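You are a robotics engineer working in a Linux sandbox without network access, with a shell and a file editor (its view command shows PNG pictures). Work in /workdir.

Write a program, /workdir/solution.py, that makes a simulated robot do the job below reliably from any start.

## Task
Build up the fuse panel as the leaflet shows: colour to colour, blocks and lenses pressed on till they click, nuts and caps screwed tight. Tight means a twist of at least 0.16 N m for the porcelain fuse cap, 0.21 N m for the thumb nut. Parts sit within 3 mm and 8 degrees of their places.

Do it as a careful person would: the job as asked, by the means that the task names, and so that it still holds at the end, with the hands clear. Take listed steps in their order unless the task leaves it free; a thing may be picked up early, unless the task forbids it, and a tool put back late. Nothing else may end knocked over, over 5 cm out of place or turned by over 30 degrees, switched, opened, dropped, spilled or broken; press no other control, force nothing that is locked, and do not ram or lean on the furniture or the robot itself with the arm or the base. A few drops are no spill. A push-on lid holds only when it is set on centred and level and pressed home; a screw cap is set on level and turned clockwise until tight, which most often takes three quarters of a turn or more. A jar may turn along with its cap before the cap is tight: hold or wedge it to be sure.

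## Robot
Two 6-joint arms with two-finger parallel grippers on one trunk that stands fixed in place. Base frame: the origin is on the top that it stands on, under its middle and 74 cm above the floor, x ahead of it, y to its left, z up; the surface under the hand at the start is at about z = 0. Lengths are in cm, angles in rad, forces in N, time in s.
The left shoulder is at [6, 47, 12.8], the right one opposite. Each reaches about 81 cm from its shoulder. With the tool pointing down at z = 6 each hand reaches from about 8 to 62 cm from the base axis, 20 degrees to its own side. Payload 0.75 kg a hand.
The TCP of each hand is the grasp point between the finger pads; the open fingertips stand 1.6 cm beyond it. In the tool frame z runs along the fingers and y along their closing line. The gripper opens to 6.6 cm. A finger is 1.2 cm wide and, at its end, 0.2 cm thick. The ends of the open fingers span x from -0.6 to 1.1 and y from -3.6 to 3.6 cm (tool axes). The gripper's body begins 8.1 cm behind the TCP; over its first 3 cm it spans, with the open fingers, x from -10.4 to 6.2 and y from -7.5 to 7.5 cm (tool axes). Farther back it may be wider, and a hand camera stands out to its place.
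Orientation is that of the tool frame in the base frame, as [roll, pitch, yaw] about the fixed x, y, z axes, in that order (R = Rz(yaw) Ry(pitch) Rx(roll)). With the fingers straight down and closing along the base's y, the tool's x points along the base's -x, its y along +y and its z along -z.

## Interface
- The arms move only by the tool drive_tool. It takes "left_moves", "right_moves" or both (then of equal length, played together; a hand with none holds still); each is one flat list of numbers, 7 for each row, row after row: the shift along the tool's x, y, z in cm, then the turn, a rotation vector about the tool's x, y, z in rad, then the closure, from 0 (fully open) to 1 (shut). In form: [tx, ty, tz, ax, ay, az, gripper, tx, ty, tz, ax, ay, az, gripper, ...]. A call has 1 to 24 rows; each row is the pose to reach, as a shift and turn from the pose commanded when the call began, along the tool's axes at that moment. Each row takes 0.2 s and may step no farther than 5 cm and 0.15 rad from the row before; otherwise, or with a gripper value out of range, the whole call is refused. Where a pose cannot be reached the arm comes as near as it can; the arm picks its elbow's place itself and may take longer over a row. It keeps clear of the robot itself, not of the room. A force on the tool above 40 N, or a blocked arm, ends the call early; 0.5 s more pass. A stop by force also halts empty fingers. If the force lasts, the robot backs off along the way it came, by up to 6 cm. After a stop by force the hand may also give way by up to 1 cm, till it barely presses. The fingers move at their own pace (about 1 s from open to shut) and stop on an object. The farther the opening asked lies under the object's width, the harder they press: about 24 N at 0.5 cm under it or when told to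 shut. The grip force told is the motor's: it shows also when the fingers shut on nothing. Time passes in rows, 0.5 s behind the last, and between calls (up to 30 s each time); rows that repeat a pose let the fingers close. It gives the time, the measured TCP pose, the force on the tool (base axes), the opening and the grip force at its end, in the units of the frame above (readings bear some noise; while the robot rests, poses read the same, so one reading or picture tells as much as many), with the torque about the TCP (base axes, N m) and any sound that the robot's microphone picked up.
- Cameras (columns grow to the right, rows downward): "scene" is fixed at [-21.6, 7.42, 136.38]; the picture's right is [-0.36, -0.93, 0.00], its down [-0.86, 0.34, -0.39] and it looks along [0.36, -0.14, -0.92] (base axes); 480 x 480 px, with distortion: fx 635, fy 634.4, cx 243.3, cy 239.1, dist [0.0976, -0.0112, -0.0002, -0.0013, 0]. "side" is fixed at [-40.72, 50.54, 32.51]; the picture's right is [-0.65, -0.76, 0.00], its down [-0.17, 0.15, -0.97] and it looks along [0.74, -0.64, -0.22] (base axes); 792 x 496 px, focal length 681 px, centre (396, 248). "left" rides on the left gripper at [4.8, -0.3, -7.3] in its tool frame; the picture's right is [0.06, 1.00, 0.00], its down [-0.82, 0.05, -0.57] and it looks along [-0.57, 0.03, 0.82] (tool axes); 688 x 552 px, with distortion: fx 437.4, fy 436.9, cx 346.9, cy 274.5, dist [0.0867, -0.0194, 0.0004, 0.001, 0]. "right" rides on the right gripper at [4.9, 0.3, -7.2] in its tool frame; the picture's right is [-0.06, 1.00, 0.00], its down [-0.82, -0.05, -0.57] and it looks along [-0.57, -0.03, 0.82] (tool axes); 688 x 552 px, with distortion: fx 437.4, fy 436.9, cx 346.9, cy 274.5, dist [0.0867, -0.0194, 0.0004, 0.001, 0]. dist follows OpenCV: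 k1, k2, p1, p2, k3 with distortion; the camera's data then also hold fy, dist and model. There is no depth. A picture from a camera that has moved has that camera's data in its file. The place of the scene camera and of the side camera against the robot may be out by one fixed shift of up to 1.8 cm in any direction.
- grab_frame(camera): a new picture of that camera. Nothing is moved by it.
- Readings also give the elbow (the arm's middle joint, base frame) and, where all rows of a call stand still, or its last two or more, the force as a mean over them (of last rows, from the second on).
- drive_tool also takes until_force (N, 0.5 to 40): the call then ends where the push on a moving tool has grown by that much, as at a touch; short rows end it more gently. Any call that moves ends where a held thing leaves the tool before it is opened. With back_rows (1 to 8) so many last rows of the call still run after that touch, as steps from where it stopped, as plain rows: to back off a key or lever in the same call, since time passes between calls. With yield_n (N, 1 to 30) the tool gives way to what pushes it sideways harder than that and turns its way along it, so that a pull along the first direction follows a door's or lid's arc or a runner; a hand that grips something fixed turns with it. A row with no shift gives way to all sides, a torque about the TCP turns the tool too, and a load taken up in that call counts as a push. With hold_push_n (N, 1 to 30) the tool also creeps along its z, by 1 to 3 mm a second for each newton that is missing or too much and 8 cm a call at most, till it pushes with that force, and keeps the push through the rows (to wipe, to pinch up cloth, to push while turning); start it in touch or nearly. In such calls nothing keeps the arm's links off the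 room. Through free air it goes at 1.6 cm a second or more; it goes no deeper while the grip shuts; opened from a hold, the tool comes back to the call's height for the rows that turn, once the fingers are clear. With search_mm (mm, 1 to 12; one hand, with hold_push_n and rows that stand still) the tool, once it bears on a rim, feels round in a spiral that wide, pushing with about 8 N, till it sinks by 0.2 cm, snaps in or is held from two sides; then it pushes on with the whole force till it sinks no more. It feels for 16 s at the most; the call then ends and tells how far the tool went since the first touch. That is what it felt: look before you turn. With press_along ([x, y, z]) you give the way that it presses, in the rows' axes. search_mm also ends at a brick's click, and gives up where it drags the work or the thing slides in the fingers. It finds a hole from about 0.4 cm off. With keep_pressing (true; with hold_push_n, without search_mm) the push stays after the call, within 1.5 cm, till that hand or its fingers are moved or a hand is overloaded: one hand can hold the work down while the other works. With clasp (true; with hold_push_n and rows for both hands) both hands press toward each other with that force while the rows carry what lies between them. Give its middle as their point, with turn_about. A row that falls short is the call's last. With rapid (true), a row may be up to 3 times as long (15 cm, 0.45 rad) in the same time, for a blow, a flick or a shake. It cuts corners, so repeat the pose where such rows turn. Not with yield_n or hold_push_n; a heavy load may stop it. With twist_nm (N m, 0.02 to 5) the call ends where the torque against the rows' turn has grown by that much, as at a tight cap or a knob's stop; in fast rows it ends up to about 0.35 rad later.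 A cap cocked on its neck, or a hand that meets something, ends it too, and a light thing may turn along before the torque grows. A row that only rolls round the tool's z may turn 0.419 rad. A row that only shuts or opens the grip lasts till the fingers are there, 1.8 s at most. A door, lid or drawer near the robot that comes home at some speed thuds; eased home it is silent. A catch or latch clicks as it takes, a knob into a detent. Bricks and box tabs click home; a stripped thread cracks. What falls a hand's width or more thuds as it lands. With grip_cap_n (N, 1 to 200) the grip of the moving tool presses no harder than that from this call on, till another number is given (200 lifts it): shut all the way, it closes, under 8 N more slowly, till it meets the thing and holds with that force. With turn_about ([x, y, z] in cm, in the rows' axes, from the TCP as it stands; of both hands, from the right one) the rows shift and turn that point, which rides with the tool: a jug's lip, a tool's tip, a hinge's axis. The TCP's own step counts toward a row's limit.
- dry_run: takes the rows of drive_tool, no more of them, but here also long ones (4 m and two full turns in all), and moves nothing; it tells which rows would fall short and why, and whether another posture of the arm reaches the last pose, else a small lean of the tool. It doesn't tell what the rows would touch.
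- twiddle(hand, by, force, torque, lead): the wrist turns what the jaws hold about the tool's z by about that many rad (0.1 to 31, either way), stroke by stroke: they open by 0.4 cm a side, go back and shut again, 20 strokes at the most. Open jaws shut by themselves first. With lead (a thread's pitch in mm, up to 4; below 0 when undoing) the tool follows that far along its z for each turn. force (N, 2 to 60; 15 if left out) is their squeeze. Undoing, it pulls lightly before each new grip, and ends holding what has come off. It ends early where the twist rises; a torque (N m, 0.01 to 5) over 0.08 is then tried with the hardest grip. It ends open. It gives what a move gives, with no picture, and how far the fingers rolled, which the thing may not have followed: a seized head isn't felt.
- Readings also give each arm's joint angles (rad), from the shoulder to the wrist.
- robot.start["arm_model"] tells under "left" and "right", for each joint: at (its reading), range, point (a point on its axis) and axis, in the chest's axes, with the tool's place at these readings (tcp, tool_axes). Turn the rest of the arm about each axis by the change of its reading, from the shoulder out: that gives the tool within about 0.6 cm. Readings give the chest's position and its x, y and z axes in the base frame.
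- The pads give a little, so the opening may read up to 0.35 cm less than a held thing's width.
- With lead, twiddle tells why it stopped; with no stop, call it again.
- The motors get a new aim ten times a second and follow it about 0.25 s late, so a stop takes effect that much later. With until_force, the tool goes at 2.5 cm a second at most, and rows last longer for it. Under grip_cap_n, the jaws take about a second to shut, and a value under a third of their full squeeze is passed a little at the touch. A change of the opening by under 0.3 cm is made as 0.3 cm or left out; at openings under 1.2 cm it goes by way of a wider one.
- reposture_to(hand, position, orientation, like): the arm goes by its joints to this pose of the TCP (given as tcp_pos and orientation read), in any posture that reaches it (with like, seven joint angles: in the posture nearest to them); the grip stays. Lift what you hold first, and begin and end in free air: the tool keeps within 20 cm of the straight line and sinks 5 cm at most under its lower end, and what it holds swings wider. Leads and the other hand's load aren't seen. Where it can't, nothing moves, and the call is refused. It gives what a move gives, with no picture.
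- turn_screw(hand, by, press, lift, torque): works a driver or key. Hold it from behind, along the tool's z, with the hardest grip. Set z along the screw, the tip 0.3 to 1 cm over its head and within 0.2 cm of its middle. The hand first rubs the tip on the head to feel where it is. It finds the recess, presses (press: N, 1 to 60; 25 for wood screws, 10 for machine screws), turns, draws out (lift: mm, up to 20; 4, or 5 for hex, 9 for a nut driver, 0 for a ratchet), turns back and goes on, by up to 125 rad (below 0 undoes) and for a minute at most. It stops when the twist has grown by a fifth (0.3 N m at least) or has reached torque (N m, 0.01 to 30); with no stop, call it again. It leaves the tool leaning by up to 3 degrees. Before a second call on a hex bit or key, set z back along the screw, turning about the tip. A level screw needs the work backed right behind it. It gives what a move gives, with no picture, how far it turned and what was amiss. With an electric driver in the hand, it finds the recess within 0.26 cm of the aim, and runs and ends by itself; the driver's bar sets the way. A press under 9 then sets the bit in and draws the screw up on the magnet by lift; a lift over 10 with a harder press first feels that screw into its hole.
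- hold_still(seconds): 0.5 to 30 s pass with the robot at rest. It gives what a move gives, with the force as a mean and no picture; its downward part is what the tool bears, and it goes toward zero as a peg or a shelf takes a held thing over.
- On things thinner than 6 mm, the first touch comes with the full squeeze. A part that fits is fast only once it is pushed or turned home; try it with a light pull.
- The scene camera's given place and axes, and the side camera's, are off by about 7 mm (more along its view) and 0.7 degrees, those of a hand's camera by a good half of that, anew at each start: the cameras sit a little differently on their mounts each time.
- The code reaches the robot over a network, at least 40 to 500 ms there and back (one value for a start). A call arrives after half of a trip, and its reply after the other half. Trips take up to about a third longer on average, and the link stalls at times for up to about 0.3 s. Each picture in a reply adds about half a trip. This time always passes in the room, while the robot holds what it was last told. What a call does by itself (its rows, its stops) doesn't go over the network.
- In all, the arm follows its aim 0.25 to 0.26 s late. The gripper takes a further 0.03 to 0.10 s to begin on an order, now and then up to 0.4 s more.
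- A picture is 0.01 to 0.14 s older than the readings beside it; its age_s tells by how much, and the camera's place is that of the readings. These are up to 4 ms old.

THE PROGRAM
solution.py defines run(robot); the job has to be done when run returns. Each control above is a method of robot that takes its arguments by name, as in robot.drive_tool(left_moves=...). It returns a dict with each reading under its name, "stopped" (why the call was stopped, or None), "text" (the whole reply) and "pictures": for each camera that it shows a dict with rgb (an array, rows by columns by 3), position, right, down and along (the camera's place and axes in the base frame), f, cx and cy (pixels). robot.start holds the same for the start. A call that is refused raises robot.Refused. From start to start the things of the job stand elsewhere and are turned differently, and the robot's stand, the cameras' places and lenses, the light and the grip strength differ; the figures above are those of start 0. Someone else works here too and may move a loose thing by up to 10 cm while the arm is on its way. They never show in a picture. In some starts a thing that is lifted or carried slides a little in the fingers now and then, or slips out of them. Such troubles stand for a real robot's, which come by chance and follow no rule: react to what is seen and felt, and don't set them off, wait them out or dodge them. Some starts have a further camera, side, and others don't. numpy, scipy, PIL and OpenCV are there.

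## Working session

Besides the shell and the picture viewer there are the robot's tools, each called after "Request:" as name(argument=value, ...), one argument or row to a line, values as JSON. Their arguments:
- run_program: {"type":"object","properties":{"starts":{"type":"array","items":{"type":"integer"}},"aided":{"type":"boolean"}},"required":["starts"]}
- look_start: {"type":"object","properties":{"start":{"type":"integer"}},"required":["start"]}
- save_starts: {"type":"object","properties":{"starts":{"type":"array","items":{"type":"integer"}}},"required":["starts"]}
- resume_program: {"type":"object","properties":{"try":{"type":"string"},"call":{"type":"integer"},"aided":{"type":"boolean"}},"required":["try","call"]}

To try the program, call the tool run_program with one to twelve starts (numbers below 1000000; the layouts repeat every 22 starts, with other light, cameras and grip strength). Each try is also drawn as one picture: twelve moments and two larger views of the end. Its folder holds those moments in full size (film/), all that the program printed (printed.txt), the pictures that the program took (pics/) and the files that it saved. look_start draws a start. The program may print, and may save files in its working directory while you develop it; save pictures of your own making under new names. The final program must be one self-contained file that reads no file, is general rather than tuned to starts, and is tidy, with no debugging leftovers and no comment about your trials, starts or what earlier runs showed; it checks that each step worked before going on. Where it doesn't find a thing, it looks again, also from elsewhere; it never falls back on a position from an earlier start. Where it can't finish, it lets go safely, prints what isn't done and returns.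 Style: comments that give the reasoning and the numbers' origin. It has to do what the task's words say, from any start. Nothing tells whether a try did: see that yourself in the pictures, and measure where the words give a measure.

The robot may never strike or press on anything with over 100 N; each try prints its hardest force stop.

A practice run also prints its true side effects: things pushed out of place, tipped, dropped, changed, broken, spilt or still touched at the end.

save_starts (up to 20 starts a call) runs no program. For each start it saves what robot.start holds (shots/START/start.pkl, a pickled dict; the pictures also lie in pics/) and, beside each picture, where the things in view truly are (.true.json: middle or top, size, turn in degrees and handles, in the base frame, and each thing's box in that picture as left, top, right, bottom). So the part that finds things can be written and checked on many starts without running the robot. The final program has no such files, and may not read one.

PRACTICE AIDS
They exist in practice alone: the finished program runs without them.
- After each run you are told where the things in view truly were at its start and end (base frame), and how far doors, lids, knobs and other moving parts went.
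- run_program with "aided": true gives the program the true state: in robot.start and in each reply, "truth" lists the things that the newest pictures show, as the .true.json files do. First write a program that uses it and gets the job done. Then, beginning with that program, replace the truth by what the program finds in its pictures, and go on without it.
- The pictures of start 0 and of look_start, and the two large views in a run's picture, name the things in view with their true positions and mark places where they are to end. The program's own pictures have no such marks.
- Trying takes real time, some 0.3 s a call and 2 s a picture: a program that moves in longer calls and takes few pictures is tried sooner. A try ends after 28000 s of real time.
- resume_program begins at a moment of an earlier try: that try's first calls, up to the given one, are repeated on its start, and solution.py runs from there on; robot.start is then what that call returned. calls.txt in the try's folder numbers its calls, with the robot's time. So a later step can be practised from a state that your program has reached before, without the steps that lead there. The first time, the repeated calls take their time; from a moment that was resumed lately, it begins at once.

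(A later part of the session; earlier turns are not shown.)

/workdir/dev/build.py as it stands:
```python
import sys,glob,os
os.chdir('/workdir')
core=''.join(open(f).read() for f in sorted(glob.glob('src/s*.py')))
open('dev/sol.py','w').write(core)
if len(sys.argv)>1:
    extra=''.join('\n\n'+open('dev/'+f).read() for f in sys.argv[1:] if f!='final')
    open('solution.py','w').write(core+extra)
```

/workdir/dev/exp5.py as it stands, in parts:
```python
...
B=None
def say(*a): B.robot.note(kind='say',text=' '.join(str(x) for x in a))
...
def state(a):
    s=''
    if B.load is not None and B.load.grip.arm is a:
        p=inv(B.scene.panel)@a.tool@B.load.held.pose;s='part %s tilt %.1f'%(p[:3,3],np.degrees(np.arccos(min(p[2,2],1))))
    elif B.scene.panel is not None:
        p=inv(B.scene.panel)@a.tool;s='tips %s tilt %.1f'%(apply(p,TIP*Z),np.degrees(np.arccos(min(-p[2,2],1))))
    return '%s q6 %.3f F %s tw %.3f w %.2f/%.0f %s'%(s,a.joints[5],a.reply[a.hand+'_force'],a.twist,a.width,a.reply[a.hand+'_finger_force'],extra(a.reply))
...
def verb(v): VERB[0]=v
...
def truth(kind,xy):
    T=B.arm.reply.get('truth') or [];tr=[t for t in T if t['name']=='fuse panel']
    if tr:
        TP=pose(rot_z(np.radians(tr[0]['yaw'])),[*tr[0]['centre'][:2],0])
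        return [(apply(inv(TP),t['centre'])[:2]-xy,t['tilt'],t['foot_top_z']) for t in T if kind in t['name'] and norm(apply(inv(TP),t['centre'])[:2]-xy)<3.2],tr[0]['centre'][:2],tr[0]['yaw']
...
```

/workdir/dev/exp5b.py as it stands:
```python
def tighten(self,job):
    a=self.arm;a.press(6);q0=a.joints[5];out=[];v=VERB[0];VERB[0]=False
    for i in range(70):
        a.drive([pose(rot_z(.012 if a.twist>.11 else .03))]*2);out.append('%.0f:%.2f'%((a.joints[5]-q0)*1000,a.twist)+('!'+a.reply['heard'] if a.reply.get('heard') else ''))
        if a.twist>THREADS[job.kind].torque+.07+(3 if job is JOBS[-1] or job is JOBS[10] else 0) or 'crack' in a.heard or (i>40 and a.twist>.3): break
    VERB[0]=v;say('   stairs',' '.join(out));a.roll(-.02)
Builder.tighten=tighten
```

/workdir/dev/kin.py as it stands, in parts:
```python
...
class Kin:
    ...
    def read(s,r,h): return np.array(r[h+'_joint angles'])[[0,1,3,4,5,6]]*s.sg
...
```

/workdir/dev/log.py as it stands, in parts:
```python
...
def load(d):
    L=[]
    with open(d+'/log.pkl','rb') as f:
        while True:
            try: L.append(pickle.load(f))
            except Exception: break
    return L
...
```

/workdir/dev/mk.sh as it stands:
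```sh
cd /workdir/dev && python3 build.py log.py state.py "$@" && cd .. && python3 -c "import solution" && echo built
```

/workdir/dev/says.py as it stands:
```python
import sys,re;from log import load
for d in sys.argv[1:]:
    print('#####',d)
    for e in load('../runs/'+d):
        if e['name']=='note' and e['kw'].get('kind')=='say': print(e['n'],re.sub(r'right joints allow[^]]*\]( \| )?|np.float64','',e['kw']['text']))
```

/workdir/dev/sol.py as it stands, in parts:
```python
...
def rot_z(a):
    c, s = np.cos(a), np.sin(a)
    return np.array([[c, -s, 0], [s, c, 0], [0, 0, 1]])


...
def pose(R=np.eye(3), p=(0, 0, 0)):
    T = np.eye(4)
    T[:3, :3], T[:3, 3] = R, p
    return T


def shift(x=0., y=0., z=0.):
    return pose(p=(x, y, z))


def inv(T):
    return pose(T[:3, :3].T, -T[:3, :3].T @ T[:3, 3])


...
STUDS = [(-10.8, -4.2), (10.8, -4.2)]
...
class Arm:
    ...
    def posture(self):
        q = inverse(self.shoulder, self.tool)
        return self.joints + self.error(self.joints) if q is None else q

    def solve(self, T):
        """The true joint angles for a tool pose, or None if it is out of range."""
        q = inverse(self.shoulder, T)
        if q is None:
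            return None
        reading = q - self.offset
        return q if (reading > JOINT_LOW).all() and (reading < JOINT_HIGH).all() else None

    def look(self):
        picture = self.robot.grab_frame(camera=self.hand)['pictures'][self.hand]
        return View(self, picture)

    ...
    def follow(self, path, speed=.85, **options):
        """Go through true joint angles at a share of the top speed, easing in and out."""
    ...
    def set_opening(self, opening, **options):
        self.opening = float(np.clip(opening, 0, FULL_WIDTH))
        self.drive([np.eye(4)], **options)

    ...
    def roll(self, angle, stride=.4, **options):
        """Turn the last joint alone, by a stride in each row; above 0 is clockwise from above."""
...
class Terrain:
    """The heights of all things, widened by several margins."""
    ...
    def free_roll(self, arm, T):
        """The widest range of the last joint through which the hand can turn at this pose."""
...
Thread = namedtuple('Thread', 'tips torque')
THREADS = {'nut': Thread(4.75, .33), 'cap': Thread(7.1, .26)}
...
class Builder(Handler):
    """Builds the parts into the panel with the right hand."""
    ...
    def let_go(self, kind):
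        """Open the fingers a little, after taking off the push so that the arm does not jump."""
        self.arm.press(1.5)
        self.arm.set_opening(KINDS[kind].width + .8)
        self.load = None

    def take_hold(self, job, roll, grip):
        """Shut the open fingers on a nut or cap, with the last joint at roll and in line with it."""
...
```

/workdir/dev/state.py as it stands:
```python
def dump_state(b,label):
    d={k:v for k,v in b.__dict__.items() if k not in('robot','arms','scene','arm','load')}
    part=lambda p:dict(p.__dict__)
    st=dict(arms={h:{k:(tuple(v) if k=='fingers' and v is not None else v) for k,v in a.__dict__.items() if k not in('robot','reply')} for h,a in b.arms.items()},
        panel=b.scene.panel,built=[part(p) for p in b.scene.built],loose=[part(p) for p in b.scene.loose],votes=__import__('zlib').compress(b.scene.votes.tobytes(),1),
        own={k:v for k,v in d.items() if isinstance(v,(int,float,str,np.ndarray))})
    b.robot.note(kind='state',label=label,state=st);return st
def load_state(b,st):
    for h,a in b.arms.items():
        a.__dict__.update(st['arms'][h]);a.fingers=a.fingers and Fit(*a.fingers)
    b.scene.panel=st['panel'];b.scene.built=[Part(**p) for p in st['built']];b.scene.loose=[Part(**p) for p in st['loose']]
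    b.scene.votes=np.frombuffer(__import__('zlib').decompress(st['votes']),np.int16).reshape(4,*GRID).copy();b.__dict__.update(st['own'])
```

Request:
run_program(
  starts=[0,3,6,12,1],
  aided=true,
)

```text
start 0: the program ran to its end; ended at 236 s after 112 calls; force stops 0; side effects: fb neutral is still touched; picture: runs/008_start0/film.png
truly, at the start (base frame, cm): fuse panel middle [28.4, -14.6, 3.0], turned -94.0 degrees; cover plate middle [44.7, -15.5, 0.9], turned -89.0 degrees; green gauge ring middle [12.7, 20.1, 0.9], turned 85.0 degrees; green fuse cartridge middle [50.2, 10.4, 2.4], turned 116.0 degrees; red gauge ring middle [32.1, 8.2, 0.9], turned 140.0 degrees; red fuse cartridge middle [25.9, 13.7, 2.4], turned 26.0 degrees; blue gauge ring middle [16.9, -9.1, 0.9], turned -59.0 degrees; blue fuse cartridge middle [33.5, 14.5, 2.4], turned -45.0 degrees; blue terminal block middle [35.5, -41.7, 0.8], turned -34.0 degrees; green terminal block middle [15.8, -26.2, 0.8], turned -56.0 degrees; thumb nut middle [41.6, -51.7, 0.8], turned 23.0 degrees; thumb nut middle [16.9, -34.9, 0.8], turned -18.0 degrees; lamp lens middle [16.2, -15.9, 1.1], turned -72.0 degrees; lamp lens middle [34.5, -34.4, 1.1], turned 15.0 degrees; lamp lens middle [56.2, -42.9, 1.1], turned -95.0 degrees; porcelain fuse cap middle [30.8, 20.7, 2.1], turned -132.0 degrees
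truly, at the end (base frame, cm): fuse panel middle [28.4, -14.6, 3.0], turned -94.0 degrees; cover plate middle [44.7, -15.5, 0.9], turned -89.0 degrees; green gauge ring middle [12.7, 20.1, 0.9], turned 85.0 degrees; green fuse cartridge middle [50.2, 10.4, 2.4], turned 116.0 degrees; red gauge ring middle [32.1, 8.2, 0.9], turned 140.0 degrees; red fuse cartridge middle [25.9, 13.7, 2.4], turned 26.0 degrees; blue gauge ring middle [16.9, -9.1, 0.9], turned -59.0 degrees; blue fuse cartridge middle [33.5, 14.5, 2.4], turned -45.0 degrees; blue terminal block middle [29.0, -42.3, 24.6], turned -163.0 degrees; green terminal block middle [15.8, -26.2, 0.8], turned -56.0 degrees; thumb nut middle [41.6, -51.7, 0.8], turned 23.0 degrees; thumb nut middle [16.9, -34.9, 0.8], turned -18.0 degrees; lamp lens middle [16.2, -15.9, 1.1], turned -72.0 degrees; lamp lens middle [34.5, -34.4, 1.1], turned 15.0 degrees; lamp lens middle [56.2, -42.9, 1.1], turned -95.0 degrees; porcelain fuse cap middle [30.8, 20.7, 2.1], turned -132.0 degrees
trouble: the right arm cannot reach that far
trouble: the right arm cannot reach that far
trouble: the right arm cannot reach that far
trouble: the right arm cannot reach that far
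FAILED Job(kind='block', colour='blue', place=(-10.8, 2.6)) the right arm cannot reach that far
trouble: the right arm cannot reach that far

start 3: the program ran to its end; ended at 2343 s after 1172 calls; force stops 3, the hardest at 40 N; side effects: none; picture: runs/008_start3/film.png
truly, at the start (base frame, cm): fuse panel middle [16.0, -12.3, 3.0], turned -91.0 degrees; cover plate middle [36.4, -9.9, 0.9], turned 88.0 degrees; green gauge ring middle [20.5, 11.7, 0.9], turned -138.0 degrees; green fuse cartridge middle [27.3, 26.9, 2.4], turned -142.0 degrees; red gauge ring middle [40.1, 30.3, 0.9], turned 71.0 degrees; red fuse cartridge middle [36.5, 18.9, 2.4], turned 115.0 degrees; blue gauge ring middle [50.2, 15.9, 0.9], turned 104.0 degrees; blue fuse cartridge middle [12.8, 14.1, 2.4], turned -172.0 degrees; blue terminal block middle [24.5, -45.0, 0.8], turned -88.0 degrees; green terminal block middle [31.4, -34.3, 0.8], turned 30.0 degrees; thumb nut middle [37.5, -42.7, 0.8], turned -37.0 degrees; thumb nut middle [22.5, -38.1, 0.8], turned -89.0 degrees; lamp lens middle [26.1, -32.6, 1.1], turned 111.0 degrees; lamp lens middle [47.5, -32.1, 1.1], turned -162.0 degrees; lamp lens middle [47.0, -38.9, 1.1], turned 157.0 degrees; porcelain fuse cap middle [29.0, 8.6, 2.1], turned -85.0 degrees
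truly, at the end (base frame, cm): fuse panel middle [33.4, -32.8, 4.2], turned 87.0 degrees; cover plate middle [33.5, -32.7, 6.1], turned 88.0 degrees; green gauge ring middle [30.3, -39.0, 5.9], turned -176.0 degrees; green fuse cartridge middle [30.4, -38.9, 8.5], turned -44.0 degrees; red gauge ring middle [30.5, -32.5, 5.5], turned -89.0 degrees; red fuse cartridge middle [30.7, -32.4, 8.1], turned -63.0 degrees; blue gauge ring middle [30.8, -26.0, 5.1], turned -4.0 degrees; blue fuse cartridge middle [31.0, -26.0, 7.5], turned -9.0 degrees; blue terminal block middle [30.3, -43.4, 4.7], turned 87.0 degrees; green terminal block middle [31.2, -21.9, 3.3], turned -93.0 degrees; thumb nut middle [37.6, -42.8, 0.8], turned -37.0 degrees; thumb nut middle [37.3, -43.6, 7.2], turned -21.0 degrees; lamp lens middle [26.0, -32.6, 1.1], turned 111.0 degrees; lamp lens middle [47.5, -32.1, 1.1], turned -162.0 degrees; lamp lens middle [46.8, -38.7, 1.1], turned 161.0 degrees; porcelain fuse cap middle [29.0, 8.6, 2.1], turned -85.0 degrees
ed its limit at 40 N (the readings are from after the stop); the commanded pose is now the measured one
trouble: the right arm stopped: stopped in row 5 (right hand): the force on the tool passed its limit at 40 N (the readings are from after the stop); the commanded pose is now the measured one
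trouble: the right arm stopped: stopped in row 5 (right hand): the force on the tool passed its limit at 40 N (the readings are from after the stop); the commanded pose is now the measured one
FAILED Job(kind='nut', colour='brass', place=(-10.8, -4.2)) the right arm stopped: stopped in row 5 (right hand): the force on the tool passed its limit at 40 N (the readings are from after the stop); the commanded pose is now the measured one
trouble: no brass nut is to be had
trouble: the panel is nowhere to be seen
trouble: the panel is nowhere to be seen
trouble: the panel is nowhere to be seen
FAILED Job(kind='nut', colour='brass', place=(10.8, -4.2)) the panel is nowhere to be seen
trouble: the panel is not where it was
trouble: the panel is nowhere to be seen
trouble: the panel is nowhere to be seen
trouble: the panel is nowhere to be seen
FAILED Job(kind='lens', colour='orange', place=(-6.5, -4.2)) the panel is nowhere to be seen
trouble: the panel is not where it was
trouble: the panel is nowhere to be seen
trouble: the panel is nowhere to be seen
trouble: the panel is nowhere to be seen
FAILED Job(kind='lens', colour='orange', place=(0.0, -4.2)) the panel is nowhere to be seen
trouble: the panel is not where it was
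trouble: the panel is nowhere to be seen
trouble: the panel is nowhere to be seen
trouble: the panel is nowhere to be seen
FAILED Job(kind='lens', colour='orange', place=(6.5, -4.2)) the panel is nowhere to be seen
trouble: the panel is not where it was
trouble: the panel is nowhere to be seen
trouble: the panel is nowhere to be seen
trouble: the panel is nowhere to be seen
FAILED Job(kind='cap', colour='white', place=(-6.5, 3.0)) the panel is nowhere to be seen
trouble: the panel is not where it was
trouble: the panel is nowhere to be seen
trouble: the panel is nowhere to be seen
trouble: the panel is nowhere to be seen
FAILED Job(kind='cap', colour='white', place=(0.0, 3.0)) the panel is nowhere to be seen
trouble: the panel is not where it was
trouble: the panel is nowhere to be seen
trouble: the panel is nowhere to be seen
trouble: the panel is nowhere to be seen
FAILED Job(kind='cap', colour='white', place=(6.5, 3.0)) the panel is nowhere to be seen

start 6: the program ran to its end; ended at 251 s after 109 calls; force stops 0; side effects: fb neutral is still touched; picture: runs/008_start6/film.png
truly, at the start (base frame, cm): fuse panel middle [23.4, -10.8, 3.0], turned -91.0 degrees; cover plate middle [39.5, -10.0, 0.9], turned -90.0 degrees; green gauge ring middle [27.6, 21.7, 0.9], turned 156.0 degrees; green fuse cartridge middle [31.5, 6.9, 2.4], turned 167.0 degrees; red gauge ring middle [11.7, 4.5, 0.9], turned -15.0 degrees; red fuse cartridge middle [10.1, -4.8, 2.4], turned -109.0 degrees; blue gauge ring middle [14.5, 20.6, 0.9], turned -63.0 degrees; blue fuse cartridge middle [47.1, 15.8, 2.4], turned -33.0 degrees; blue terminal block middle [39.2, -29.0, 0.8], turned 24.0 degrees; green terminal block middle [31.8, -41.8, 0.8],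 turned -13.0 degrees; thumb nut middle [39.6, -40.0, 0.8], turned 9.0 degrees; thumb nut middle [19.1, -29.2, 0.8], turned 145.0 degrees; lamp lens middle [39.2, -45.0, 1.1], turned -165.0 degrees; lamp lens middle [12.2, -31.3, 1.1], turned 141.0 degrees; lamp lens middle [2.6, -12.3, 1.1], turned 73.0 degrees; porcelain fuse cap middle [26.0, 14.4, 2.1], turned 112.0 degrees
truly, at the end (base frame, cm): fuse panel middle [23.4, -10.8, 3.0], turned -91.0 degrees; cover plate middle [39.5, -10.0, 0.9], turned -90.0 degrees; green gauge ring middle [27.6, 21.7, 0.9], turned 156.0 degrees; green fuse cartridge middle [31.5, 6.9, 2.4], turned 167.0 degrees; red gauge ring middle [11.7, 4.5, 0.9], turned -15.0 degrees; red fuse cartridge middle [10.1, -4.8, 2.4], turned -109.0 degrees; blue gauge ring middle [14.5, 20.6, 0.9], turned -63.0 degrees; blue fuse cartridge middle [47.1, 15.8, 2.4], turned -33.0 degrees; blue terminal block middle [29.8, -42.2, 24.5], turned 16.0 degrees; green terminal block middle [31.8, -41.8, 0.8], turned -13.0 degrees; thumb nut middle [39.6, -40.0, 0.8], turned 9.0 degrees; thumb nut middle [19.1, -29.2, 0.8], turned 145.0 degrees; lamp lens middle [39.2, -45.0, 1.1], turned -165.0 degrees; lamp lens middle [12.2, -31.3, 1.1], turned 141.0 degrees; lamp lens middle [2.6, -12.3, 1.1], turned 73.0 degrees; porcelain fuse cap middle [26.0, 14.4, 2.1], turned 112.0 degrees
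trouble: the right arm cannot reach that far
trouble: the right arm cannot reach that far
trouble: the right arm cannot reach that far
trouble: the right arm cannot reach that far
FAILED Job(kind='block', colour='blue', place=(-10.8, 2.6)) the right arm cannot reach that far
trouble: the right arm cannot reach that far

start 12: the program ran to its end; ended at 346 s after 158 calls; force stops 0; side effects: fb earth is still touched; picture: runs/008_start12/film.png
truly, at the start (base frame, cm): fuse panel middle [22.2, -27.2, 3.0], turned 6.0 degrees; cover plate middle [44.5, -15.0, 0.9], turned -90.0 degrees; green gauge ring middle [23.8, 12.0, 0.9], turned -111.0 degrees; green fuse cartridge middle [49.8, 15.9, 2.4], turned 137.0 degrees; red gauge ring middle [32.5, 6.6, 0.9], turned 143.0 degrees; red fuse cartridge middle [27.1, 27.0, 2.4], turned 4.0 degrees; blue gauge ring middle [35.6, 23.7, 0.9], turned -128.0 degrees; blue fuse cartridge middle [27.4, -2.7, 2.4], turned -175.0 degrees; blue terminal block middle [46.7, -41.9, 0.8], turned 148.0 degrees; green terminal block middle [35.1, -52.3, 0.8], turned -133.0 degrees; thumb nut middle [18.0, -39.2, 0.8], turned -19.0 degrees; thumb nut middle [26.8, -42.9, 0.8], turned -146.0 degrees; lamp lens middle [25.6, -14.6, 1.1], turned -88.0 degrees; lamp lens middle [49.6, -35.3, 1.1], turned -169.0 degrees; lamp lens middle [21.7, -44.6, 1.1], turned -38.0 degrees; porcelain fuse cap middle [49.8, 2.4, 2.1], turned -176.0 degrees
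truly, at the end (base frame, cm): fuse panel middle [22.2, -27.3, 3.0], turned 6.0 degrees; cover plate middle [44.5, -15.0, 0.9], turned -90.0 degrees; green gauge ring middle [23.8, 12.0, 0.9], turned -111.0 degrees; green fuse cartridge middle [49.8, 15.9, 2.4], turned 137.0 degrees; red gauge ring middle [32.5, 6.6, 0.9], turned 143.0 degrees; red fuse cartridge middle [27.1, 27.0, 2.4], turned 4.0 degrees; blue gauge ring middle [35.6, 23.7, 0.9], turned -128.0 degrees; blue fuse cartridge middle [27.4, -2.7, 2.4], turned -175.0 degrees; blue terminal block middle [11.2, -25.9, 2.6], turned -173.0 degrees; green terminal block middle [30.0, -41.9, 24.8], turned -161.0 degrees; thumb nut middle [18.0, -39.2, 0.8], turned -19.0 degrees; thumb nut middle [26.8, -42.9, 0.8], turned -146.0 degrees; lamp lens middle [25.6, -14.6, 1.1], turned -88.0 degrees; lamp lens middle [49.6, -35.3, 1.1], turned -169.0 degrees; lamp lens middle [21.7, -44.6, 1.1], turned -38.0 degrees; porcelain fuse cap middle [49.8, 2.4, 2.1], turned -176.0 degrees
trouble: the right arm cannot reach that far
trouble: the right arm cannot reach that far
trouble: the right arm cannot reach that far
trouble: the right arm cannot reach that far
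FAILED Job(kind='block', colour='green', place=(10.8, 2.6)) the right arm cannot reach that far
trouble: the right arm cannot reach that far

start 1: the program ran to its end; ended at 392 s after 183 calls; force stops 0; side effects: fb earth is still touched; picture: runs/008_start1/film.png
truly, at the start (base frame, cm): fuse panel middle [14.9, -18.2, 3.0], turned 168.0 degrees; cover plate middle [42.7, -14.5, 0.9], turned -97.0 degrees; green gauge ring middle [11.4, -1.8, 0.9], turned 113.0 degrees; green fuse cartridge middle [6.9, 6.1, 2.4], turned 37.0 degrees; red gauge ring middle [22.2, 10.5, 0.9], turned -142.0 degrees; red fuse cartridge middle [14.4, 25.4, 2.4], turned 61.0 degrees; blue gauge ring middle [37.1, 13.2, 0.9], turned -171.0 degrees; blue fuse cartridge middle [37.4, 4.8, 2.4], turned 146.0 degrees; blue terminal block middle [52.1, -42.2, 0.8], turned 157.0 degrees; green terminal block middle [43.0, -34.2, 0.8], turned -142.0 degrees; thumb nut middle [30.9, -3.1, 0.8], turned 170.0 degrees; thumb nut middle [26.7, -44.7, 0.8], turned 105.0 degrees; lamp lens middle [31.5, -53.9, 1.1], turned -55.0 degrees; lamp lens middle [49.7, -32.9, 1.1], turned 27.0 degrees; lamp lens middle [29.5, -38.7, 1.1], turned 117.0 degrees; porcelain fuse cap middle [30.0, 19.2, 2.1], turned -175.0 degrees
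truly, at the end (base frame, cm): fuse panel middle [14.9, -18.2, 3.0], turned 168.0 degrees; cover plate middle [42.7, -14.5, 0.9], turned -97.0 degrees; green gauge ring middle [11.4, -1.8, 0.9], turned 113.0 degrees; green fuse cartridge middle [6.9, 6.1, 2.4], turned 37.0 degrees; red gauge ring middle [22.2, 10.5, 0.9], turned -142.0 degrees; red fuse cartridge middle [14.4, 25.4, 2.4], turned 61.0 degrees; blue gauge ring middle [37.1, 13.2, 0.9], turned -171.0 degrees; blue fuse cartridge middle [37.4, 4.8, 2.4], turned 146.0 degrees; blue terminal block middle [24.9, -22.9, 2.6], turned 168.0 degrees; green terminal block middle [29.9, -42.3, 24.6], turned -162.0 degrees; thumb nut middle [30.9, -3.1, 0.8], turned 170.0 degrees; thumb nut middle [26.7, -44.7, 0.8], turned 105.0 degrees; lamp lens middle [31.5, -53.9, 1.1], turned -55.0 degrees; lamp lens middle [49.7, -32.9, 1.1], turned 27.0 degrees; lamp lens middle [29.5, -38.7, 1.1], turned 117.0 degrees; porcelain fuse cap middle [30.0, 19.2, 2.1], turned -175.0 degrees
trouble: the right arm cannot reach that far
trouble: the right arm cannot reach that far
trouble: the right arm cannot reach that far
trouble: the right arm cannot reach that far
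FAILED Job(kind='block', colour='green', place=(10.8, 2.6)) the right arm cannot reach that far
trouble: the right arm cannot reach that far
```

```bash
cd /workdir/dev; python3 says.py 008_start0 008_start12 | cut -c1-200 | grep -v survey | head -70
```

```text
##### 008_start0
94 @@ job ('block', 'blue') call 94 t 196.6
94  choose blue block cost 4.7 right tilt 35 [ 35.   -45.     1.03]
98  inspect right blue block [ 36.25 -41.48   0.74] 0.97 -> (array([-0.  , -0.24,  0.  ]), '0.96 up 0.0')
103  refit [ 1.22 -0.    1.83] [ 0.03 -0.3   2.13] 0.87 w 4.51
107  refit [ 1.2  -0.01  1.82] [-0.13 -0.16 -1.32] 0.71 w 4.51
107 TROUBLE the right arm cannot reach that far ['run', 'build', 'fetch', 'put_down', 'slide']
108 TROUBLE the right arm cannot reach that far ['run', 'build', 'empty_hands', 'put_down', 'travel', 'route']
109 TROUBLE the right arm cannot reach that far ['run', 'build', 'empty_hands', 'put_down', 'travel', 'route']
110 TROUBLE the right arm cannot reach that far ['run', 'build', 'empty_hands', 'put_down', 'travel', 'route']
110 FAILED Job(kind='block', colour='blue', place=(-10.8, 2.6))
111 TROUBLE the right arm cannot reach that far ['<module>', 'run', 'empty_hands', 'put_down', 'travel', 'route']
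##### 008_start12
94 @@ job ('block', 'blue') call 94 t 210.8
94  choose blue block cost 4.4 right tilt 35 [ 42.5  -45.     1.03]
97  inspect right blue block [ 46.25 -42.27   0.74] 0.96 -> (array([-0.05,  0.02, -0.06]), '0.90 up -0.0')
97  choose blue block cost 4.5 right tilt 45 [ 42.5  -45.     1.03]
99  inspect right blue block [ 46.19 -42.25   0.68] 0.90 -> (array([ 0.01, -0.02, -0.07]), '0.85 up 0.0')
99  choose blue block cost 4.4 right tilt 35 [ 42.5  -45.     1.03]
101  inspect right blue block [ 46.2  -42.27   0.62] 0.85 -> (array([-0.05,  0.03, -0.  ]), '0.91 up 0.0')
107  refit [ 1.24 -0.    1.96] [-0.1  -0.13 -0.32] 0.88 w 4.48
110  refit [ 1.22 -0.01  1.97] [-0.15  0.14 -1.16] 0.75 w 4.48
115  inspect right blue block [ 42.49 -44.98   1.03] 0.85 -> (array([ 0.02,  0.1 , -0.02]), '0.87 up 1.0')
115  choose blue block cost 0.0 right tilt 0 None
117  inspect right blue block [ 42.52 -44.88   1.01] 0.87 -> (array([-0.08, -0.03, -0.02]), '0.90 up 1.0')
123  refit [ 0.33 -0.01  2.52] [-0.55  0.76  0.12] 0.52 w 1.38
124 @@ install ('block', 'blue') call 124 t 275.8
127  refit [ 0.34 -0.01  2.54] [0.08 0.24 0.44] 0.57 w 1.38
127  aim [-0.22  0.15  0.37 -0.16  0.06 -0.03] 0.84 384
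128    slide  part [-10.75   2.87   9.42] tilt 0.5 q6 -0.321 F [0.2, 2.6, 0.5] tw -0.080 w 1.38/33 
129    slide  part [-10.8    2.62   9.28] tilt 0.0 q6 -0.330 F [0.6, -0.3, -0.3] tw -0.000 w 1.38/33 
129    settle 0.25 2.00  part [-10.8    2.62   9.28] tilt 0.0 q6 -0.330 F [0.6, -0.3, -0.3] tw -0.000 w 1.38/33 
130    slide 0.30 {'until_force': 12} part [-10.94   2.67   2.35] tilt 0.2 q6 -0.319 F [0.8, 0.6, 0.6] tw -0.028 w 1.38/33 
131    settle 0.04  part [-10.77   2.62   2.35] tilt 0.6 q6 -0.312 F [-0.3, -0.8, 0.1] tw 0.059 w 1.38/33 
132    slide 0.20 {'until_force': 8} part [-10.82   2.61   1.54] tilt 0.4 q6 -0.328 F [0.1, -1.0, 2.6] tw 0.034 w 1.38/33 
133    press 12.00 1.60  part [-10.76   2.64   1.42] tilt 0.5 q6 -0.328 F [-0.2, -6.1, 15.0] tw 0.009 w 1.38/33 heard: snap
134    press 1.50  part [-10.76   2.56   1.38] tilt 0.4 q6 -0.330 F [1.3, -0.7, 3.7] tw 0.070 w 1.38/33 
135    set_opening 2.29  part [-10.78   2.57   1.38] tilt 0.3 q6 -0.330 F [-1.0, -0.4, -0.3] tw -0.068 w 2.27/0 
136    slide 0.30  tips [-10.89   2.77   6.1 ] tilt 0.5 q6 -0.332 F [-0.4, -1.5, -0.3] tw -0.038 w 2.27/0 
138  seated block [ 0.01 -0.14  0.12] tilt 0.9 q 0.70 truth ([(array([ 0.01, -0.06]), 0, [1.5, 3.6])], [22.2, -27.3], 6.0)
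139 @@ job ('block', 'green') call 139 t 304.1
139  choose green block cost 10.0 right tilt 35 [ 35.   -50.     0.74]
141  inspect right green block [ 34.68 -52.59   0.74] 0.99 -> (array([-0.14,  0.09, -0.03]), '0.99 up -0.0')
141  choose green block cost 4.4 right tilt 35 [ 37.5  -50.     1.03]
143  inspect right green block [ 34.54 -52.5    0.72] 0.99 -> (array([ 0.05, -0.11, -0.02]), '0.98 up 0.0')
149  refit [ 1.26 -0.01  1.96] [ 0.06  0.73 -0.48] 0.89 w 4.48
152  refit [ 1.26 -0.02  1.94] [ 0.01 -0.2  -0.56] 0.68 w 4.48
152 TROUBLE the right arm cannot reach that far ['run', 'build', 'fetch', 'put_down', 'slide']
153 TROUBLE the right arm cannot reach that far ['run', 'build', 'empty_hands', 'put_down', 'travel', 'route']
154 TROUBLE the right arm cannot reach that far ['run', 'build', 'empty_hands', 'put_down', 'travel', 'route']
155 TROUBLE the right arm cannot reach that far ['run', 'build', 'empty_hands', 'put_down', 'travel', 'route']
155 FAILED Job(kind='block', colour='green', place=(10.8, 2.6))
156 TROUBLE the right arm cannot reach that far ['<module>', 'run', 'empty_hands', 'put_down', 'travel', 'route']
```

```bash
cd /workdir/dev; python3 says.py 008_start3 > /tmp/s3.txt; grep -v -E "^[0-9]+    |refit|choose|inspect" /tmp/s3.txt | cut -c1-220 | sed -n 3,48p
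```

```text
96 @@ job ('block', 'blue') call 96 t 194.1
126 @@ install ('block', 'blue') call 126 t 270.6
129  aim [ 0.66  0.01 -0.14 -0.03  0.21  0.01] 0.74 402
145  seated block [-0.02  0.11  0.16] tilt 1.0 q 0.69 truth ([(array([0.05, 0.01]), 0, [1.5, 3.6])], [16.0, -12.3], -91.0)
146 @@ job ('block', 'green') call 146 t 305.4
187 @@ install ('block', 'green') call 187 t 373.7
189  aim [-1.51 -0.68 -0.08 -0.11  0.41  0.08] 0.84 393
199  seated block [ 0.03 -0.17  0.1 ] tilt 1.3 q 0.66 truth ([(array([0.01, 0.08]), 0, [1.5, 3.6])], [16.0, -12.3], -92.0)
200 @@ job ('ring', 'green') call 200 t 393.9
228 @@ install ('ring', 'green') call 228 t 447.1
230  aim [ 1.25  0.32  0.02 -0.18  0.1  -0.08] 0.83 415
242  seated ring [ 0.08 -0.03  0.06] tilt 0.4 q 0.55 truth ([(array([-0.  , -0.13]), 0, [3.1, 4.9])], [16.0, -12.3], -92.0)
243 @@ job ('ring', 'red') call 243 t 468.4
270 @@ install ('ring', 'red') call 270 t 514.6
272  aim [-0.36 -0.05  0.18 -0.01  0.21 -0.06] 0.84 451
282  seated ring [ 0.14 -0.02  0.02] tilt 0.9 q 0.59 truth ([(array([0.15, 0.  ]), 0, [3.1, 4.9])], [16.0, -12.3], -91.0)
283 @@ job ('ring', 'blue') call 283 t 549.9
310 @@ install ('ring', 'blue') call 310 t 598.6
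312  aim [-0.51 -0.13  0.15  0.02  0.17  0.04] 0.84 516
324  seated ring [-0.03 -0.01  0.03] tilt 0.7 q 0.61 truth ([(array([-0.05, -0.09]), 0, [3.1, 4.9])], [16.0, -12.3], -91.0)
325 @@ job ('cartridge', 'green') call 325 t 620.4
349 @@ install ('cartridge', 'green') call 349 t 661.9
350 TROUBLE the right arm stopped: stopped in row 6 (right hand): the held thing left the tool; the commanded pose is now the measured one ['install', 'insert', 'travel', 'follow', 'drive']
351  search cartridge green [17.87 -2.08]
364 TROUBLE the left arm stopped: stopped in row 5 (left hand): the held thing left the tool; the commanded pose is now the measured one ['build', 'fetch', 'put_down', 'travel', 'follow', 'drive']
365  search cartridge green [14.19  5.88]
394 @@ install ('cartridge', 'green') call 394 t 740.6
396  aim [ 0.13 -0.22 -0.01 -0.14  0.19  0.09] 0.80 400
410  seated cartridge [0.05 0.03 0.77] tilt 1.0 q 0.70 truth ([(array([ 0.05, -0.01]), 0, [4.2, 9.0])], [16.0, -12.3], -91.0)
411 @@ job ('cartridge', 'red') call 411 t 764.8
439 @@ install ('cartridge', 'red') call 439 t 814.2
441  aim [-0.06 -0.08  0.11  0.01  0.14  0.03] 0.85 421
453  seated cartridge [ 0.01 -0.02  0.7 ] tilt 0.8 q 0.68 truth ([(array([ 0.05, -0.1 ]), 1, [4.3, 9.1])], [16.0, -12.3], -91.0)
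454 @@ job ('cartridge', 'blue') call 454 t 835.1
479 @@ install ('cartridge', 'blue') call 479 t 877.9
481  aim [-0.41  0.05  0.   -0.04  0.1  -0.02] 0.83 464
494  seated cartridge [-0.1   0.07  0.57] tilt 0.6 q 0.67 truth ([(array([-0.15,  0.01]), 1, [4.0, 8.9])], [16.0, -12.3], -91.0)
495 @@ job ('cover', 'grey') call 495 t 900.0
505 @@ install ('cover', 'grey') call 505 t 916.3
508  aim [ 0.2   0.46 -0.02  0.    0.16 -0.08] 0.74 92
520  seated cover [-0.11  0.01  0.02] tilt 0.2 q 0.72 truth ([(array([-0.1, -0. ]), 0, [4.0, 5.7])], [16.0, -12.3], -91.0)
521 @@ job ('nut', 'brass') call 521 t 943.7
529 @@ install ('nut', 'brass') call 529 t 955.1
532  aim [ 0.78  0.82  0.91 -0.09 -0.15 -0.1 ] 0.84 166
565 TROUBLE the right arm stopped: stopped in row 5 (right hand): the held thing left the tool; the commanded pose is now the measured one ['install', 'screw', 'roll', 'drive']
566 TROUBLE the right arm stopped: stopped in row 6 (right hand): the force on the tool passed its limit at 40 N (the readings are from after the stop); the commanded pose is now the measured one ['build', 'find_panel', 
```

```bash
cd /workdir/dev; awk '$1>=394 && $1<=410' /tmp/s3.txt | cut -c1-260; awk '$1>=521 && $1<=570' /tmp/s3.txt | cut -c1-250; python3 - <<'E'
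from log import load
L=load('../runs/008_start3');print([j['range'] for j in L[0]['r']['arm_model']['right']['joints']] if 'joints' in L[0]['r']['arm_model']['right'] else L[0]['r']['arm_model']['right'])
print([(e['name'][0],round(e['r'].get('clock',0),1),len(e['kw'].get('right_moves',e['kw'].get('left_moves',[])))//7) for e in L[1:100] if e['name']=='drive_tool'])
E
```

```text
394 @@ install ('cartridge', 'green') call 394 t 740.6
396  refit [0.39 0.06 4.89] [-0.07  0.44  0.2 ] 0.62 w 1.94
396  aim [ 0.13 -0.22 -0.01 -0.14  0.19  0.09] 0.80 400
397    slide  part [-6.59  3.21  9.06] tilt 0.2 q6 0.044 F [-0.1, 1.8, -1.1] tw -0.014 w 1.94/31 
398    slide  part [-6.45  3.08  9.05] tilt 0.4 q6 0.044 F [0.3, 2.4, -0.5] tw 0.018 w 1.94/31 
398    settle 0.25 2.00  part [-6.45  3.08  9.05] tilt 0.4 q6 0.044 F [0.3, 2.4, -0.5] tw 0.018 w 1.94/31 
399    slide 0.30 {'until_force': 12} part [-6.51  3.08  5.36] tilt 0.1 q6 0.047 F [-1.3, -2.0, 0.0] tw -0.019 w 1.94/32 
404    settle 0.04  part [-6.55  2.97  5.37] tilt 0.3 q6 0.045 F [0.0, 2.1, -0.1] tw 0.080 w 1.94/31 
405    slide 0.20 {'until_force': 8} part [-6.57  3.06  4.06] tilt 0.5 q6 0.049 F [-0.2, 0.0, -0.3] tw -0.052 w 1.94/32 stopped in row 5 (right hand): the force on the tool changed by as much as was asked; the commanded pose now lies on the row's line, as far 
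406    press 1.50  part [-6.66  3.04  4.05] tilt 0.7 q6 0.049 F [-0.2, 0.3, 3.9] tw 0.006 w 1.94/31 
407    set_opening 2.88  part [-6.66  3.06  4.06] tilt 0.7 q6 0.049 F [0.6, 1.6, 0.4] tw 0.052 w 2.86/0 
408    slide 0.30  tips [-6.64  3.11 10.52] tilt 0.9 q6 0.047 F [-0.1, -2.6, -1.7] tw -0.053 w 2.86/0 
410  seated cartridge [0.05 0.03 0.77] tilt 1.0 q 0.70 truth ([(array([ 0.05, -0.01]), 0, [4.2, 9.0])], [16.0, -12.3], -91.0)
521 @@ job ('nut', 'brass') call 521 t 943.7
521  choose brass nut cost 0.0 right tilt 0 None
523  inspect right brass nut [ 22.55 -38.19   0.85] 0.97 -> (array([-0.12,  0.06, -0.01]), '0.96 up 1.0')
528  refit [ 0.33 -0.01  2.11] [-1.12  0.73  0.48] 0.63 w 2.71
529 @@ install ('nut', 'brass') call 529 t 955.1
532  refit [ 0.33 -0.01  2.11] [ 0.06 -0.02  0.1 ] 0.40 w 2.69
532  aim [ 0.78  0.82  0.91 -0.09 -0.15 -0.1 ] 0.84 166
533    slide  part [-10.91  -4.11   9.23] tilt 0.2 q6 -2.393 F [-0.3, -1.6, -1.9] tw -0.031 w 2.69/31 
533    settle 0.25 2.00  part [-10.91  -4.11   9.23] tilt 0.2 q6 -2.393 F [-0.3, -1.6, -1.9] tw -0.031 w 2.69/31 
534    slide 0.30 {'until_force': 12} part [-10.99  -4.2    6.29] tilt 0.2 q6 -2.400 F [-0.4, 2.2, 0.9] tw 0.051 w 2.69/31 
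539    settle 0.04  part [-10.87  -4.17   6.23] tilt 0.0 q6 -2.396 F [0.0, 2.7, 0.1] tw -0.009 w 2.69/31 
540    slide 0.20 {'until_force': 8} part [-10.72  -4.22   5.12] tilt 0.5 q6 -2.398 F [0.4, 0.6, -0.8] tw -0.040 w 2.69/31 stopped in row 5 (right hand): the force on the tool changed by as much as was asked; the commanded pose now lies on the row's 
544    press 1.50  part [-10.72  -4.26   4.97] tilt 0.3 q6 2.805 F [0.0, -3.1, 2.3] tw -0.002 w 2.69/31 
545    set_opening 3.72  part [-10.72  -4.26   4.97] tilt 0.3 q6 2.805 F [0.9, 0.1, 0.4] tw 0.020 w 3.70/0 
548    roll -5.64  tips [-10.43  -4.06   5.29] tilt 1.3 q6 -2.806 F [-0.2, -0.5, 0.6] tw -0.067 w 3.70/0 
549    slide 0.20  tips [-10.82  -4.15   4.6 ] tilt 0.5 q6 -2.836 F [-0.2, 0.3, 0.5] tw -0.020 w 3.70/0 
550    settle 0.06 3.00  tips [-10.78  -4.21   4.62] tilt 0.7 q6 -2.824 F [-0.9, 1.1, 0.4] tw 0.030 w 3.70/0 
551    set_opening 0.00 {'grip_cap_n': 9} tips [-10.77  -4.19   4.62] tilt 0.8 q6 -2.824 F [-1.3, -1.1, 1.2] tw -0.020 w 2.78/9 
554    roll 5.66 {'hold_push_n': 3, 'twist_nm': 0.1} tips [-10.86  -4.32   4.31] tilt 0.7 q6 2.827 F [-0.5, -3.3, 1.7] tw 0.099 w 2.59/8 
555    press 1.50  tips [-10.86  -4.32   4.31] tilt 0.7 q6 2.827 F [-1.5, -3.0, 2.9] tw 0.089 w 2.59/7 
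556    set_opening 3.72  tips [-10.86  -4.32   4.31] tilt 0.8 q6 2.827 F [0.1, -0.3, 0.1] tw 0.010 w 3.67/0 
559    roll -5.66  tips [-10.73  -4.27   4.32] tilt 0.9 q6 -2.813 F [-0.8, -1.4, 5.2] tw -0.100 w 3.70/1 
560    slide 0.20  tips [-10.78  -4.15   4.4 ] tilt 0.1 q6 -2.808 F [0.3, -0.5, 0.0] tw 0.020 w 3.67/0 
561    slide  tips [-10.74  -4.21   4.41] tilt 0.1 q6 -2.808 F [0.9, 0.2, -0.4] tw 0.022 w 3.67/0 
562    slide  tips [-10.65  -4.21   4.41] tilt 0.4 q6 -2.808 F [0.1, -0.8, 0.7] tw -0.002 w 3.67/0 
563    slide  tips [-10.62  -4.21   4.42] tilt 0.5 q6 -2.808 F [0.0, -1.2, -0.7] tw -0.022 w 3.67/0 
563    settle 0.06 3.00  tips [-10.62  -4.21   4.42] tilt 0.5 q6 -2.808 F [0.0, -1.2, -0.7] tw -0.022 w 3.67/0 
564    set_opening 0.00 {'grip_cap_n': 9} tips [-10.54  -4.3    4.42] tilt 0.7 q6 -2.808 F [-0.6, -2.8, -0.2] tw -0.022 w 2.76/6 
565 TROUBLE the right arm stopped: stopped in row 5 (right hand): the held thing left the tool; the commanded pose is now the measured one ['install', 'screw', 'roll', 'drive']
566 TROUBLE the right arm stopped: stopped in row 6 (right hand): the force on the tool passed its limit at 40 N (the readings are from after the stop); the commanded pose is now the measured one ['build', 'find_panel', 'look_at', 'travel', 'follow',
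567 TROUBLE the right arm stopped: stopped in row 5 (right hand): the force on the tool passed its limit at 40 N (the readings are from after the stop); the commanded pose is now the measured one ['build', 'find_panel', 'look_at', 'travel', 'follow',
568 TROUBLE the right arm stopped: stopped in row 5 (right hand): the force on the tool passed its limit at 40 N (the readings are from after the stop); the commanded pose is now the measured one ['build', 'find_panel', 'look_at', 'travel', 'follow',
568 FAILED Job(kind='nut', colour='brass', place=(-10.8, -4.2))
569 @@ job ('nut', 'brass') call 569 t 1031.8
569  choose brass nut cost 0.0 right tilt 0 None
{'at': [0.63984, -0.12392, 0.0, 1.35403, 0.00017, 1.93103, 0.636], 'range': [[-3.05433, 3.05433], [-1.81514, 1.22173], [0.0, 0.0], [0.03491, 3.10669], [-3.05433, 3.05433], [-1.8326, 2.19911], [-3.05433, 3.05433]], 'point': [[6.0, -47.0, -4.8], [6.0, -47.0, 0.0], [6.0, -47.0, 0.0], [7.76, -45.69, 30.51], [22.89, -34.43, 37.19], [30.45, -28.81, 40.53], [30.28, -28.93, 30.06]], 'axis': [[0.0, 0.0, 1.0], [-0.597, 0.8022, 0.0], [0.0, 0.0, 0.0], [-0.597, 0.8022, 0.0], [0.7561, 0.5627, 0.3341], [-0.5971, 0.8022, 0.0002], [-0.0157, -0.0115, -0.9998]], 'slides': [False, False, False, False, False, False, False], 'tcp': [30.14, -29.04, 20.56], 'tool_axes': [[-0.9999, -0.003, 0.015], [-0.0032, 0.9999, -0.0115], [-0.0149, -0.0115, -0.9998]]}
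[('d', 3.5, 14), ('d', 6.4, 11), ('d', 11.6, 22), ('d', 16.4, 20), ('d', 19.2, 11), ('d', 23.7, 18), ('d', 27.5, 15), ('d', 30.3, 10), ('d', 35.1, 20), ('d', 36.8, 5), ('d', 41.8, 21), ('d', 44.8, 11), ('d', 48.6, 15), ('d', 54.3, 18), ('d', 57.1, 9), ('d', 60.1, 10), ('d', 63.1, 10), ('d', 65.9, 8), ('d', 68.5, 7), ('d', 71.0, 7), ('d', 73.8, 8), ('d', 76.7, 9), ('d', 79.2, 8), ('d', 82.2, 10), ('d', 85.1, 10), ('d', 91.2, 20), ('d', 94.3, 12), ('d', 96.9, 10), ('d', 99.7, 10), ('d', 102.5, 10), ('d', 105.5, 11), ('d', 109.1, 14), ('d', 113.5, 18), ('d', 117.0, 13), ('d', 120.3, 13), ('d', 123.3, 11), ('d', 128.2, 20), ('d', 131.8, 14), ('d', 134.6, 9), ('d', 138.0, 12), ('d', 140.2, 6), ('d', 142.6, 7), ('d', 145.0, 7), ('d', 147.8, 9), ('d', 150.1, 6), ('d', 153.3, 10), ('d', 156.0, 8), ('d', 161.2, 20), ('d', 163.2, 7), ('d', 168.1, 20), ('d', 170.9, 11), ('d', 194.1, 1)]
```

```bash
cd /workdir && cat > dev/ed.py <<'E'
def sub(path, old, new):
    path='/workdir/src/'+[f for f in __import__('os').listdir('/workdir/src') if f.startswith(path)][0]
    s=open(path).read()
    assert s.count(old)==1,(path,old[:60],s.count(old))
    open(path,'w').write(s.replace(old,new))
def between(path, a, b, new):
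    path='/workdir/src/'+[f for f in __import__('os').listdir('/workdir/src') if f.startswith(path)][0]
    s=open(path).read();assert s.count(a)==1,(a,s.count(a));i=s.index(a);j=len(s) if b is None else s.index(b,i)
    open(path,'w').write(s[:i]+new+s[j:])
E
cat > dev/exp6.py <<'E'
def nutz(): 
    t=truth('nut',np.array(STUDS[0]))[0];T=[x for x in B.arm.reply['truth'] if 'nut' in x['name'] and x['centre'][2]>4];return t,[x['yaw'] for x in T]
def screw(self,job):
    arm=self.arm;verb(False)
    first,last=Terrain(self.scene).free_roll(arm,arm.tool);say('start',state(arm),nutz())
    axis, start = shift(*(arm.tool @ self.load.held.pose)[:3, 3]), arm.tool
    path = [arm.solve(axis @ pose(rot_z(-angle)) @ inv(axis) @ start) for angle in np.arange(.1, last - arm.posture[5], .1)]
    arm.follow(list(takewhile(lambda q: q is not None, path)), hold_push_n=4, twist_nm=.15);say('first',state(arm),nutz())
    self.let_go('nut')
    for grip,tips,push in [(9,5.3,0),(9,4.7,0),(200,5.2,0),(200,4.6,0),(15,4.7,0),(15,4.7,2),(15,4.7,0),(15,4.7,0)]:
        THREADS['nut']=Thread(tips,.33);self.take_hold(job,first,grip);say('hold',grip,tips,push,state(arm),nutz());out=[];ok=True
        for k in range(7):
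            try: ok=arm.roll((last-first)/7,twist_nm=.12,**(dict(hold_push_n=push) if push else {}))
            except Trouble as e: out.append('LEFT')
            out.append('%.2f/%.0f/%.2f'%(arm.width,arm.reply['right_finger_force'],arm.twist))
            if not ok: break
        say('   ',*out);say('    end',state(arm),nutz());arm.look();arm.set_opening(3.72)
        if not ok: break
    self.take_hold(job,first+.5,200);self.tighten(job);say(nutz())
Builder.screw=screw
COUNT=0
E
sh dev/mk.sh exp5.py exp5b.py exp6.py; grep -n "^529 \|^528 \|^530 " runs/008_start3/calls.txt; head -3 runs/008_start3/calls.txt
```

```text
built
528:528 954.2 s grab_frame
529:529 955.1 s drive_tool
530:530 959.8 s drive_tool
1 3.5 s drive_tool
2 6.4 s drive_tool
3 6.5 s grab_frame
```

Request:
resume_program(
  try="008_start3",
  call=529,
  aided=true,
)

```text
start 3: the program ran to its end; ended at 1158 s after 148 calls; force stops 0; side effects: none; picture: runs/009_start3/film.png
truly, at the start (base frame, cm): fuse panel middle [16.0, -12.3, 3.0], turned -91.0 degrees; cover plate middle [36.4, -9.9, 0.9], turned 88.0 degrees; green gauge ring middle [20.5, 11.7, 0.9], turned -138.0 degrees; green fuse cartridge middle [27.3, 26.9, 2.4], turned -142.0 degrees; red gauge ring middle [40.1, 30.3, 0.9], turned 71.0 degrees; red fuse cartridge middle [36.5, 18.9, 2.4], turned 115.0 degrees; blue gauge ring middle [50.2, 15.9, 0.9], turned 104.0 degrees; blue fuse cartridge middle [12.8, 14.1, 2.4], turned -172.0 degrees; blue terminal block middle [24.5, -45.0, 0.8], turned -88.0 degrees; green terminal block middle [31.4, -34.3, 0.8], turned 30.0 degrees; thumb nut middle [37.5, -42.7, 0.8], turned -37.0 degrees; thumb nut middle [22.5, -38.1, 0.8], turned -89.0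 degrees; lamp lens middle [26.1, -32.6, 1.1], turned 111.0 degrees; lamp lens middle [47.5, -32.1, 1.1], turned -162.0 degrees; lamp lens middle [47.0, -38.9, 1.1], turned 157.0 degrees; porcelain fuse cap middle [29.0, 8.6, 2.1], turned -85.0 degrees
truly, at the end (base frame, cm): fuse panel middle [15.8, -12.4, 3.0], turned -90.0 degrees; cover plate middle [15.8, -12.3, 4.9], turned -90.0 degrees; green gauge ring middle [18.7, -6.0, 4.0], turned 5.0 degrees; green fuse cartridge middle [18.8, -6.0, 6.6], turned 136.0 degrees; red gauge ring middle [18.7, -12.5, 4.0], turned 93.0 degrees; red fuse cartridge middle [18.7, -12.4, 6.7], turned 119.0 degrees; blue gauge ring middle [18.7, -18.9, 4.0], turned 177.0 degrees; blue fuse cartridge middle [18.8, -18.8, 6.4], turned 173.0 degrees; blue terminal block middle [18.4, -1.6, 2.6], turned -90.0 degrees; green terminal block middle [18.3, -23.2, 2.6], turned 90.0 degrees; thumb nut middle [37.5, -42.7, 0.8], turned -37.0 degrees; thumb nut middle [11.6, -1.6, 5.2], turned 102.0 degrees; lamp lens middle [26.1, -32.6, 1.1], turned 111.0 degrees; lamp lens middle [47.5, -32.1, 1.1], turned -162.0 degrees; lamp lens middle [47.0, -38.9, 1.1], turned 157.0 degrees; porcelain fuse cap middle [29.0, 8.6, 2.1], turned -85.0 degrees
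resumed 955.1_22.77_-38.07.pkl [955.1   22.76 -38.09]
trouble: the right arm stopped: stopped in row 2 (right hand): the held thing left the tool; the commanded pose is now the measured one
```

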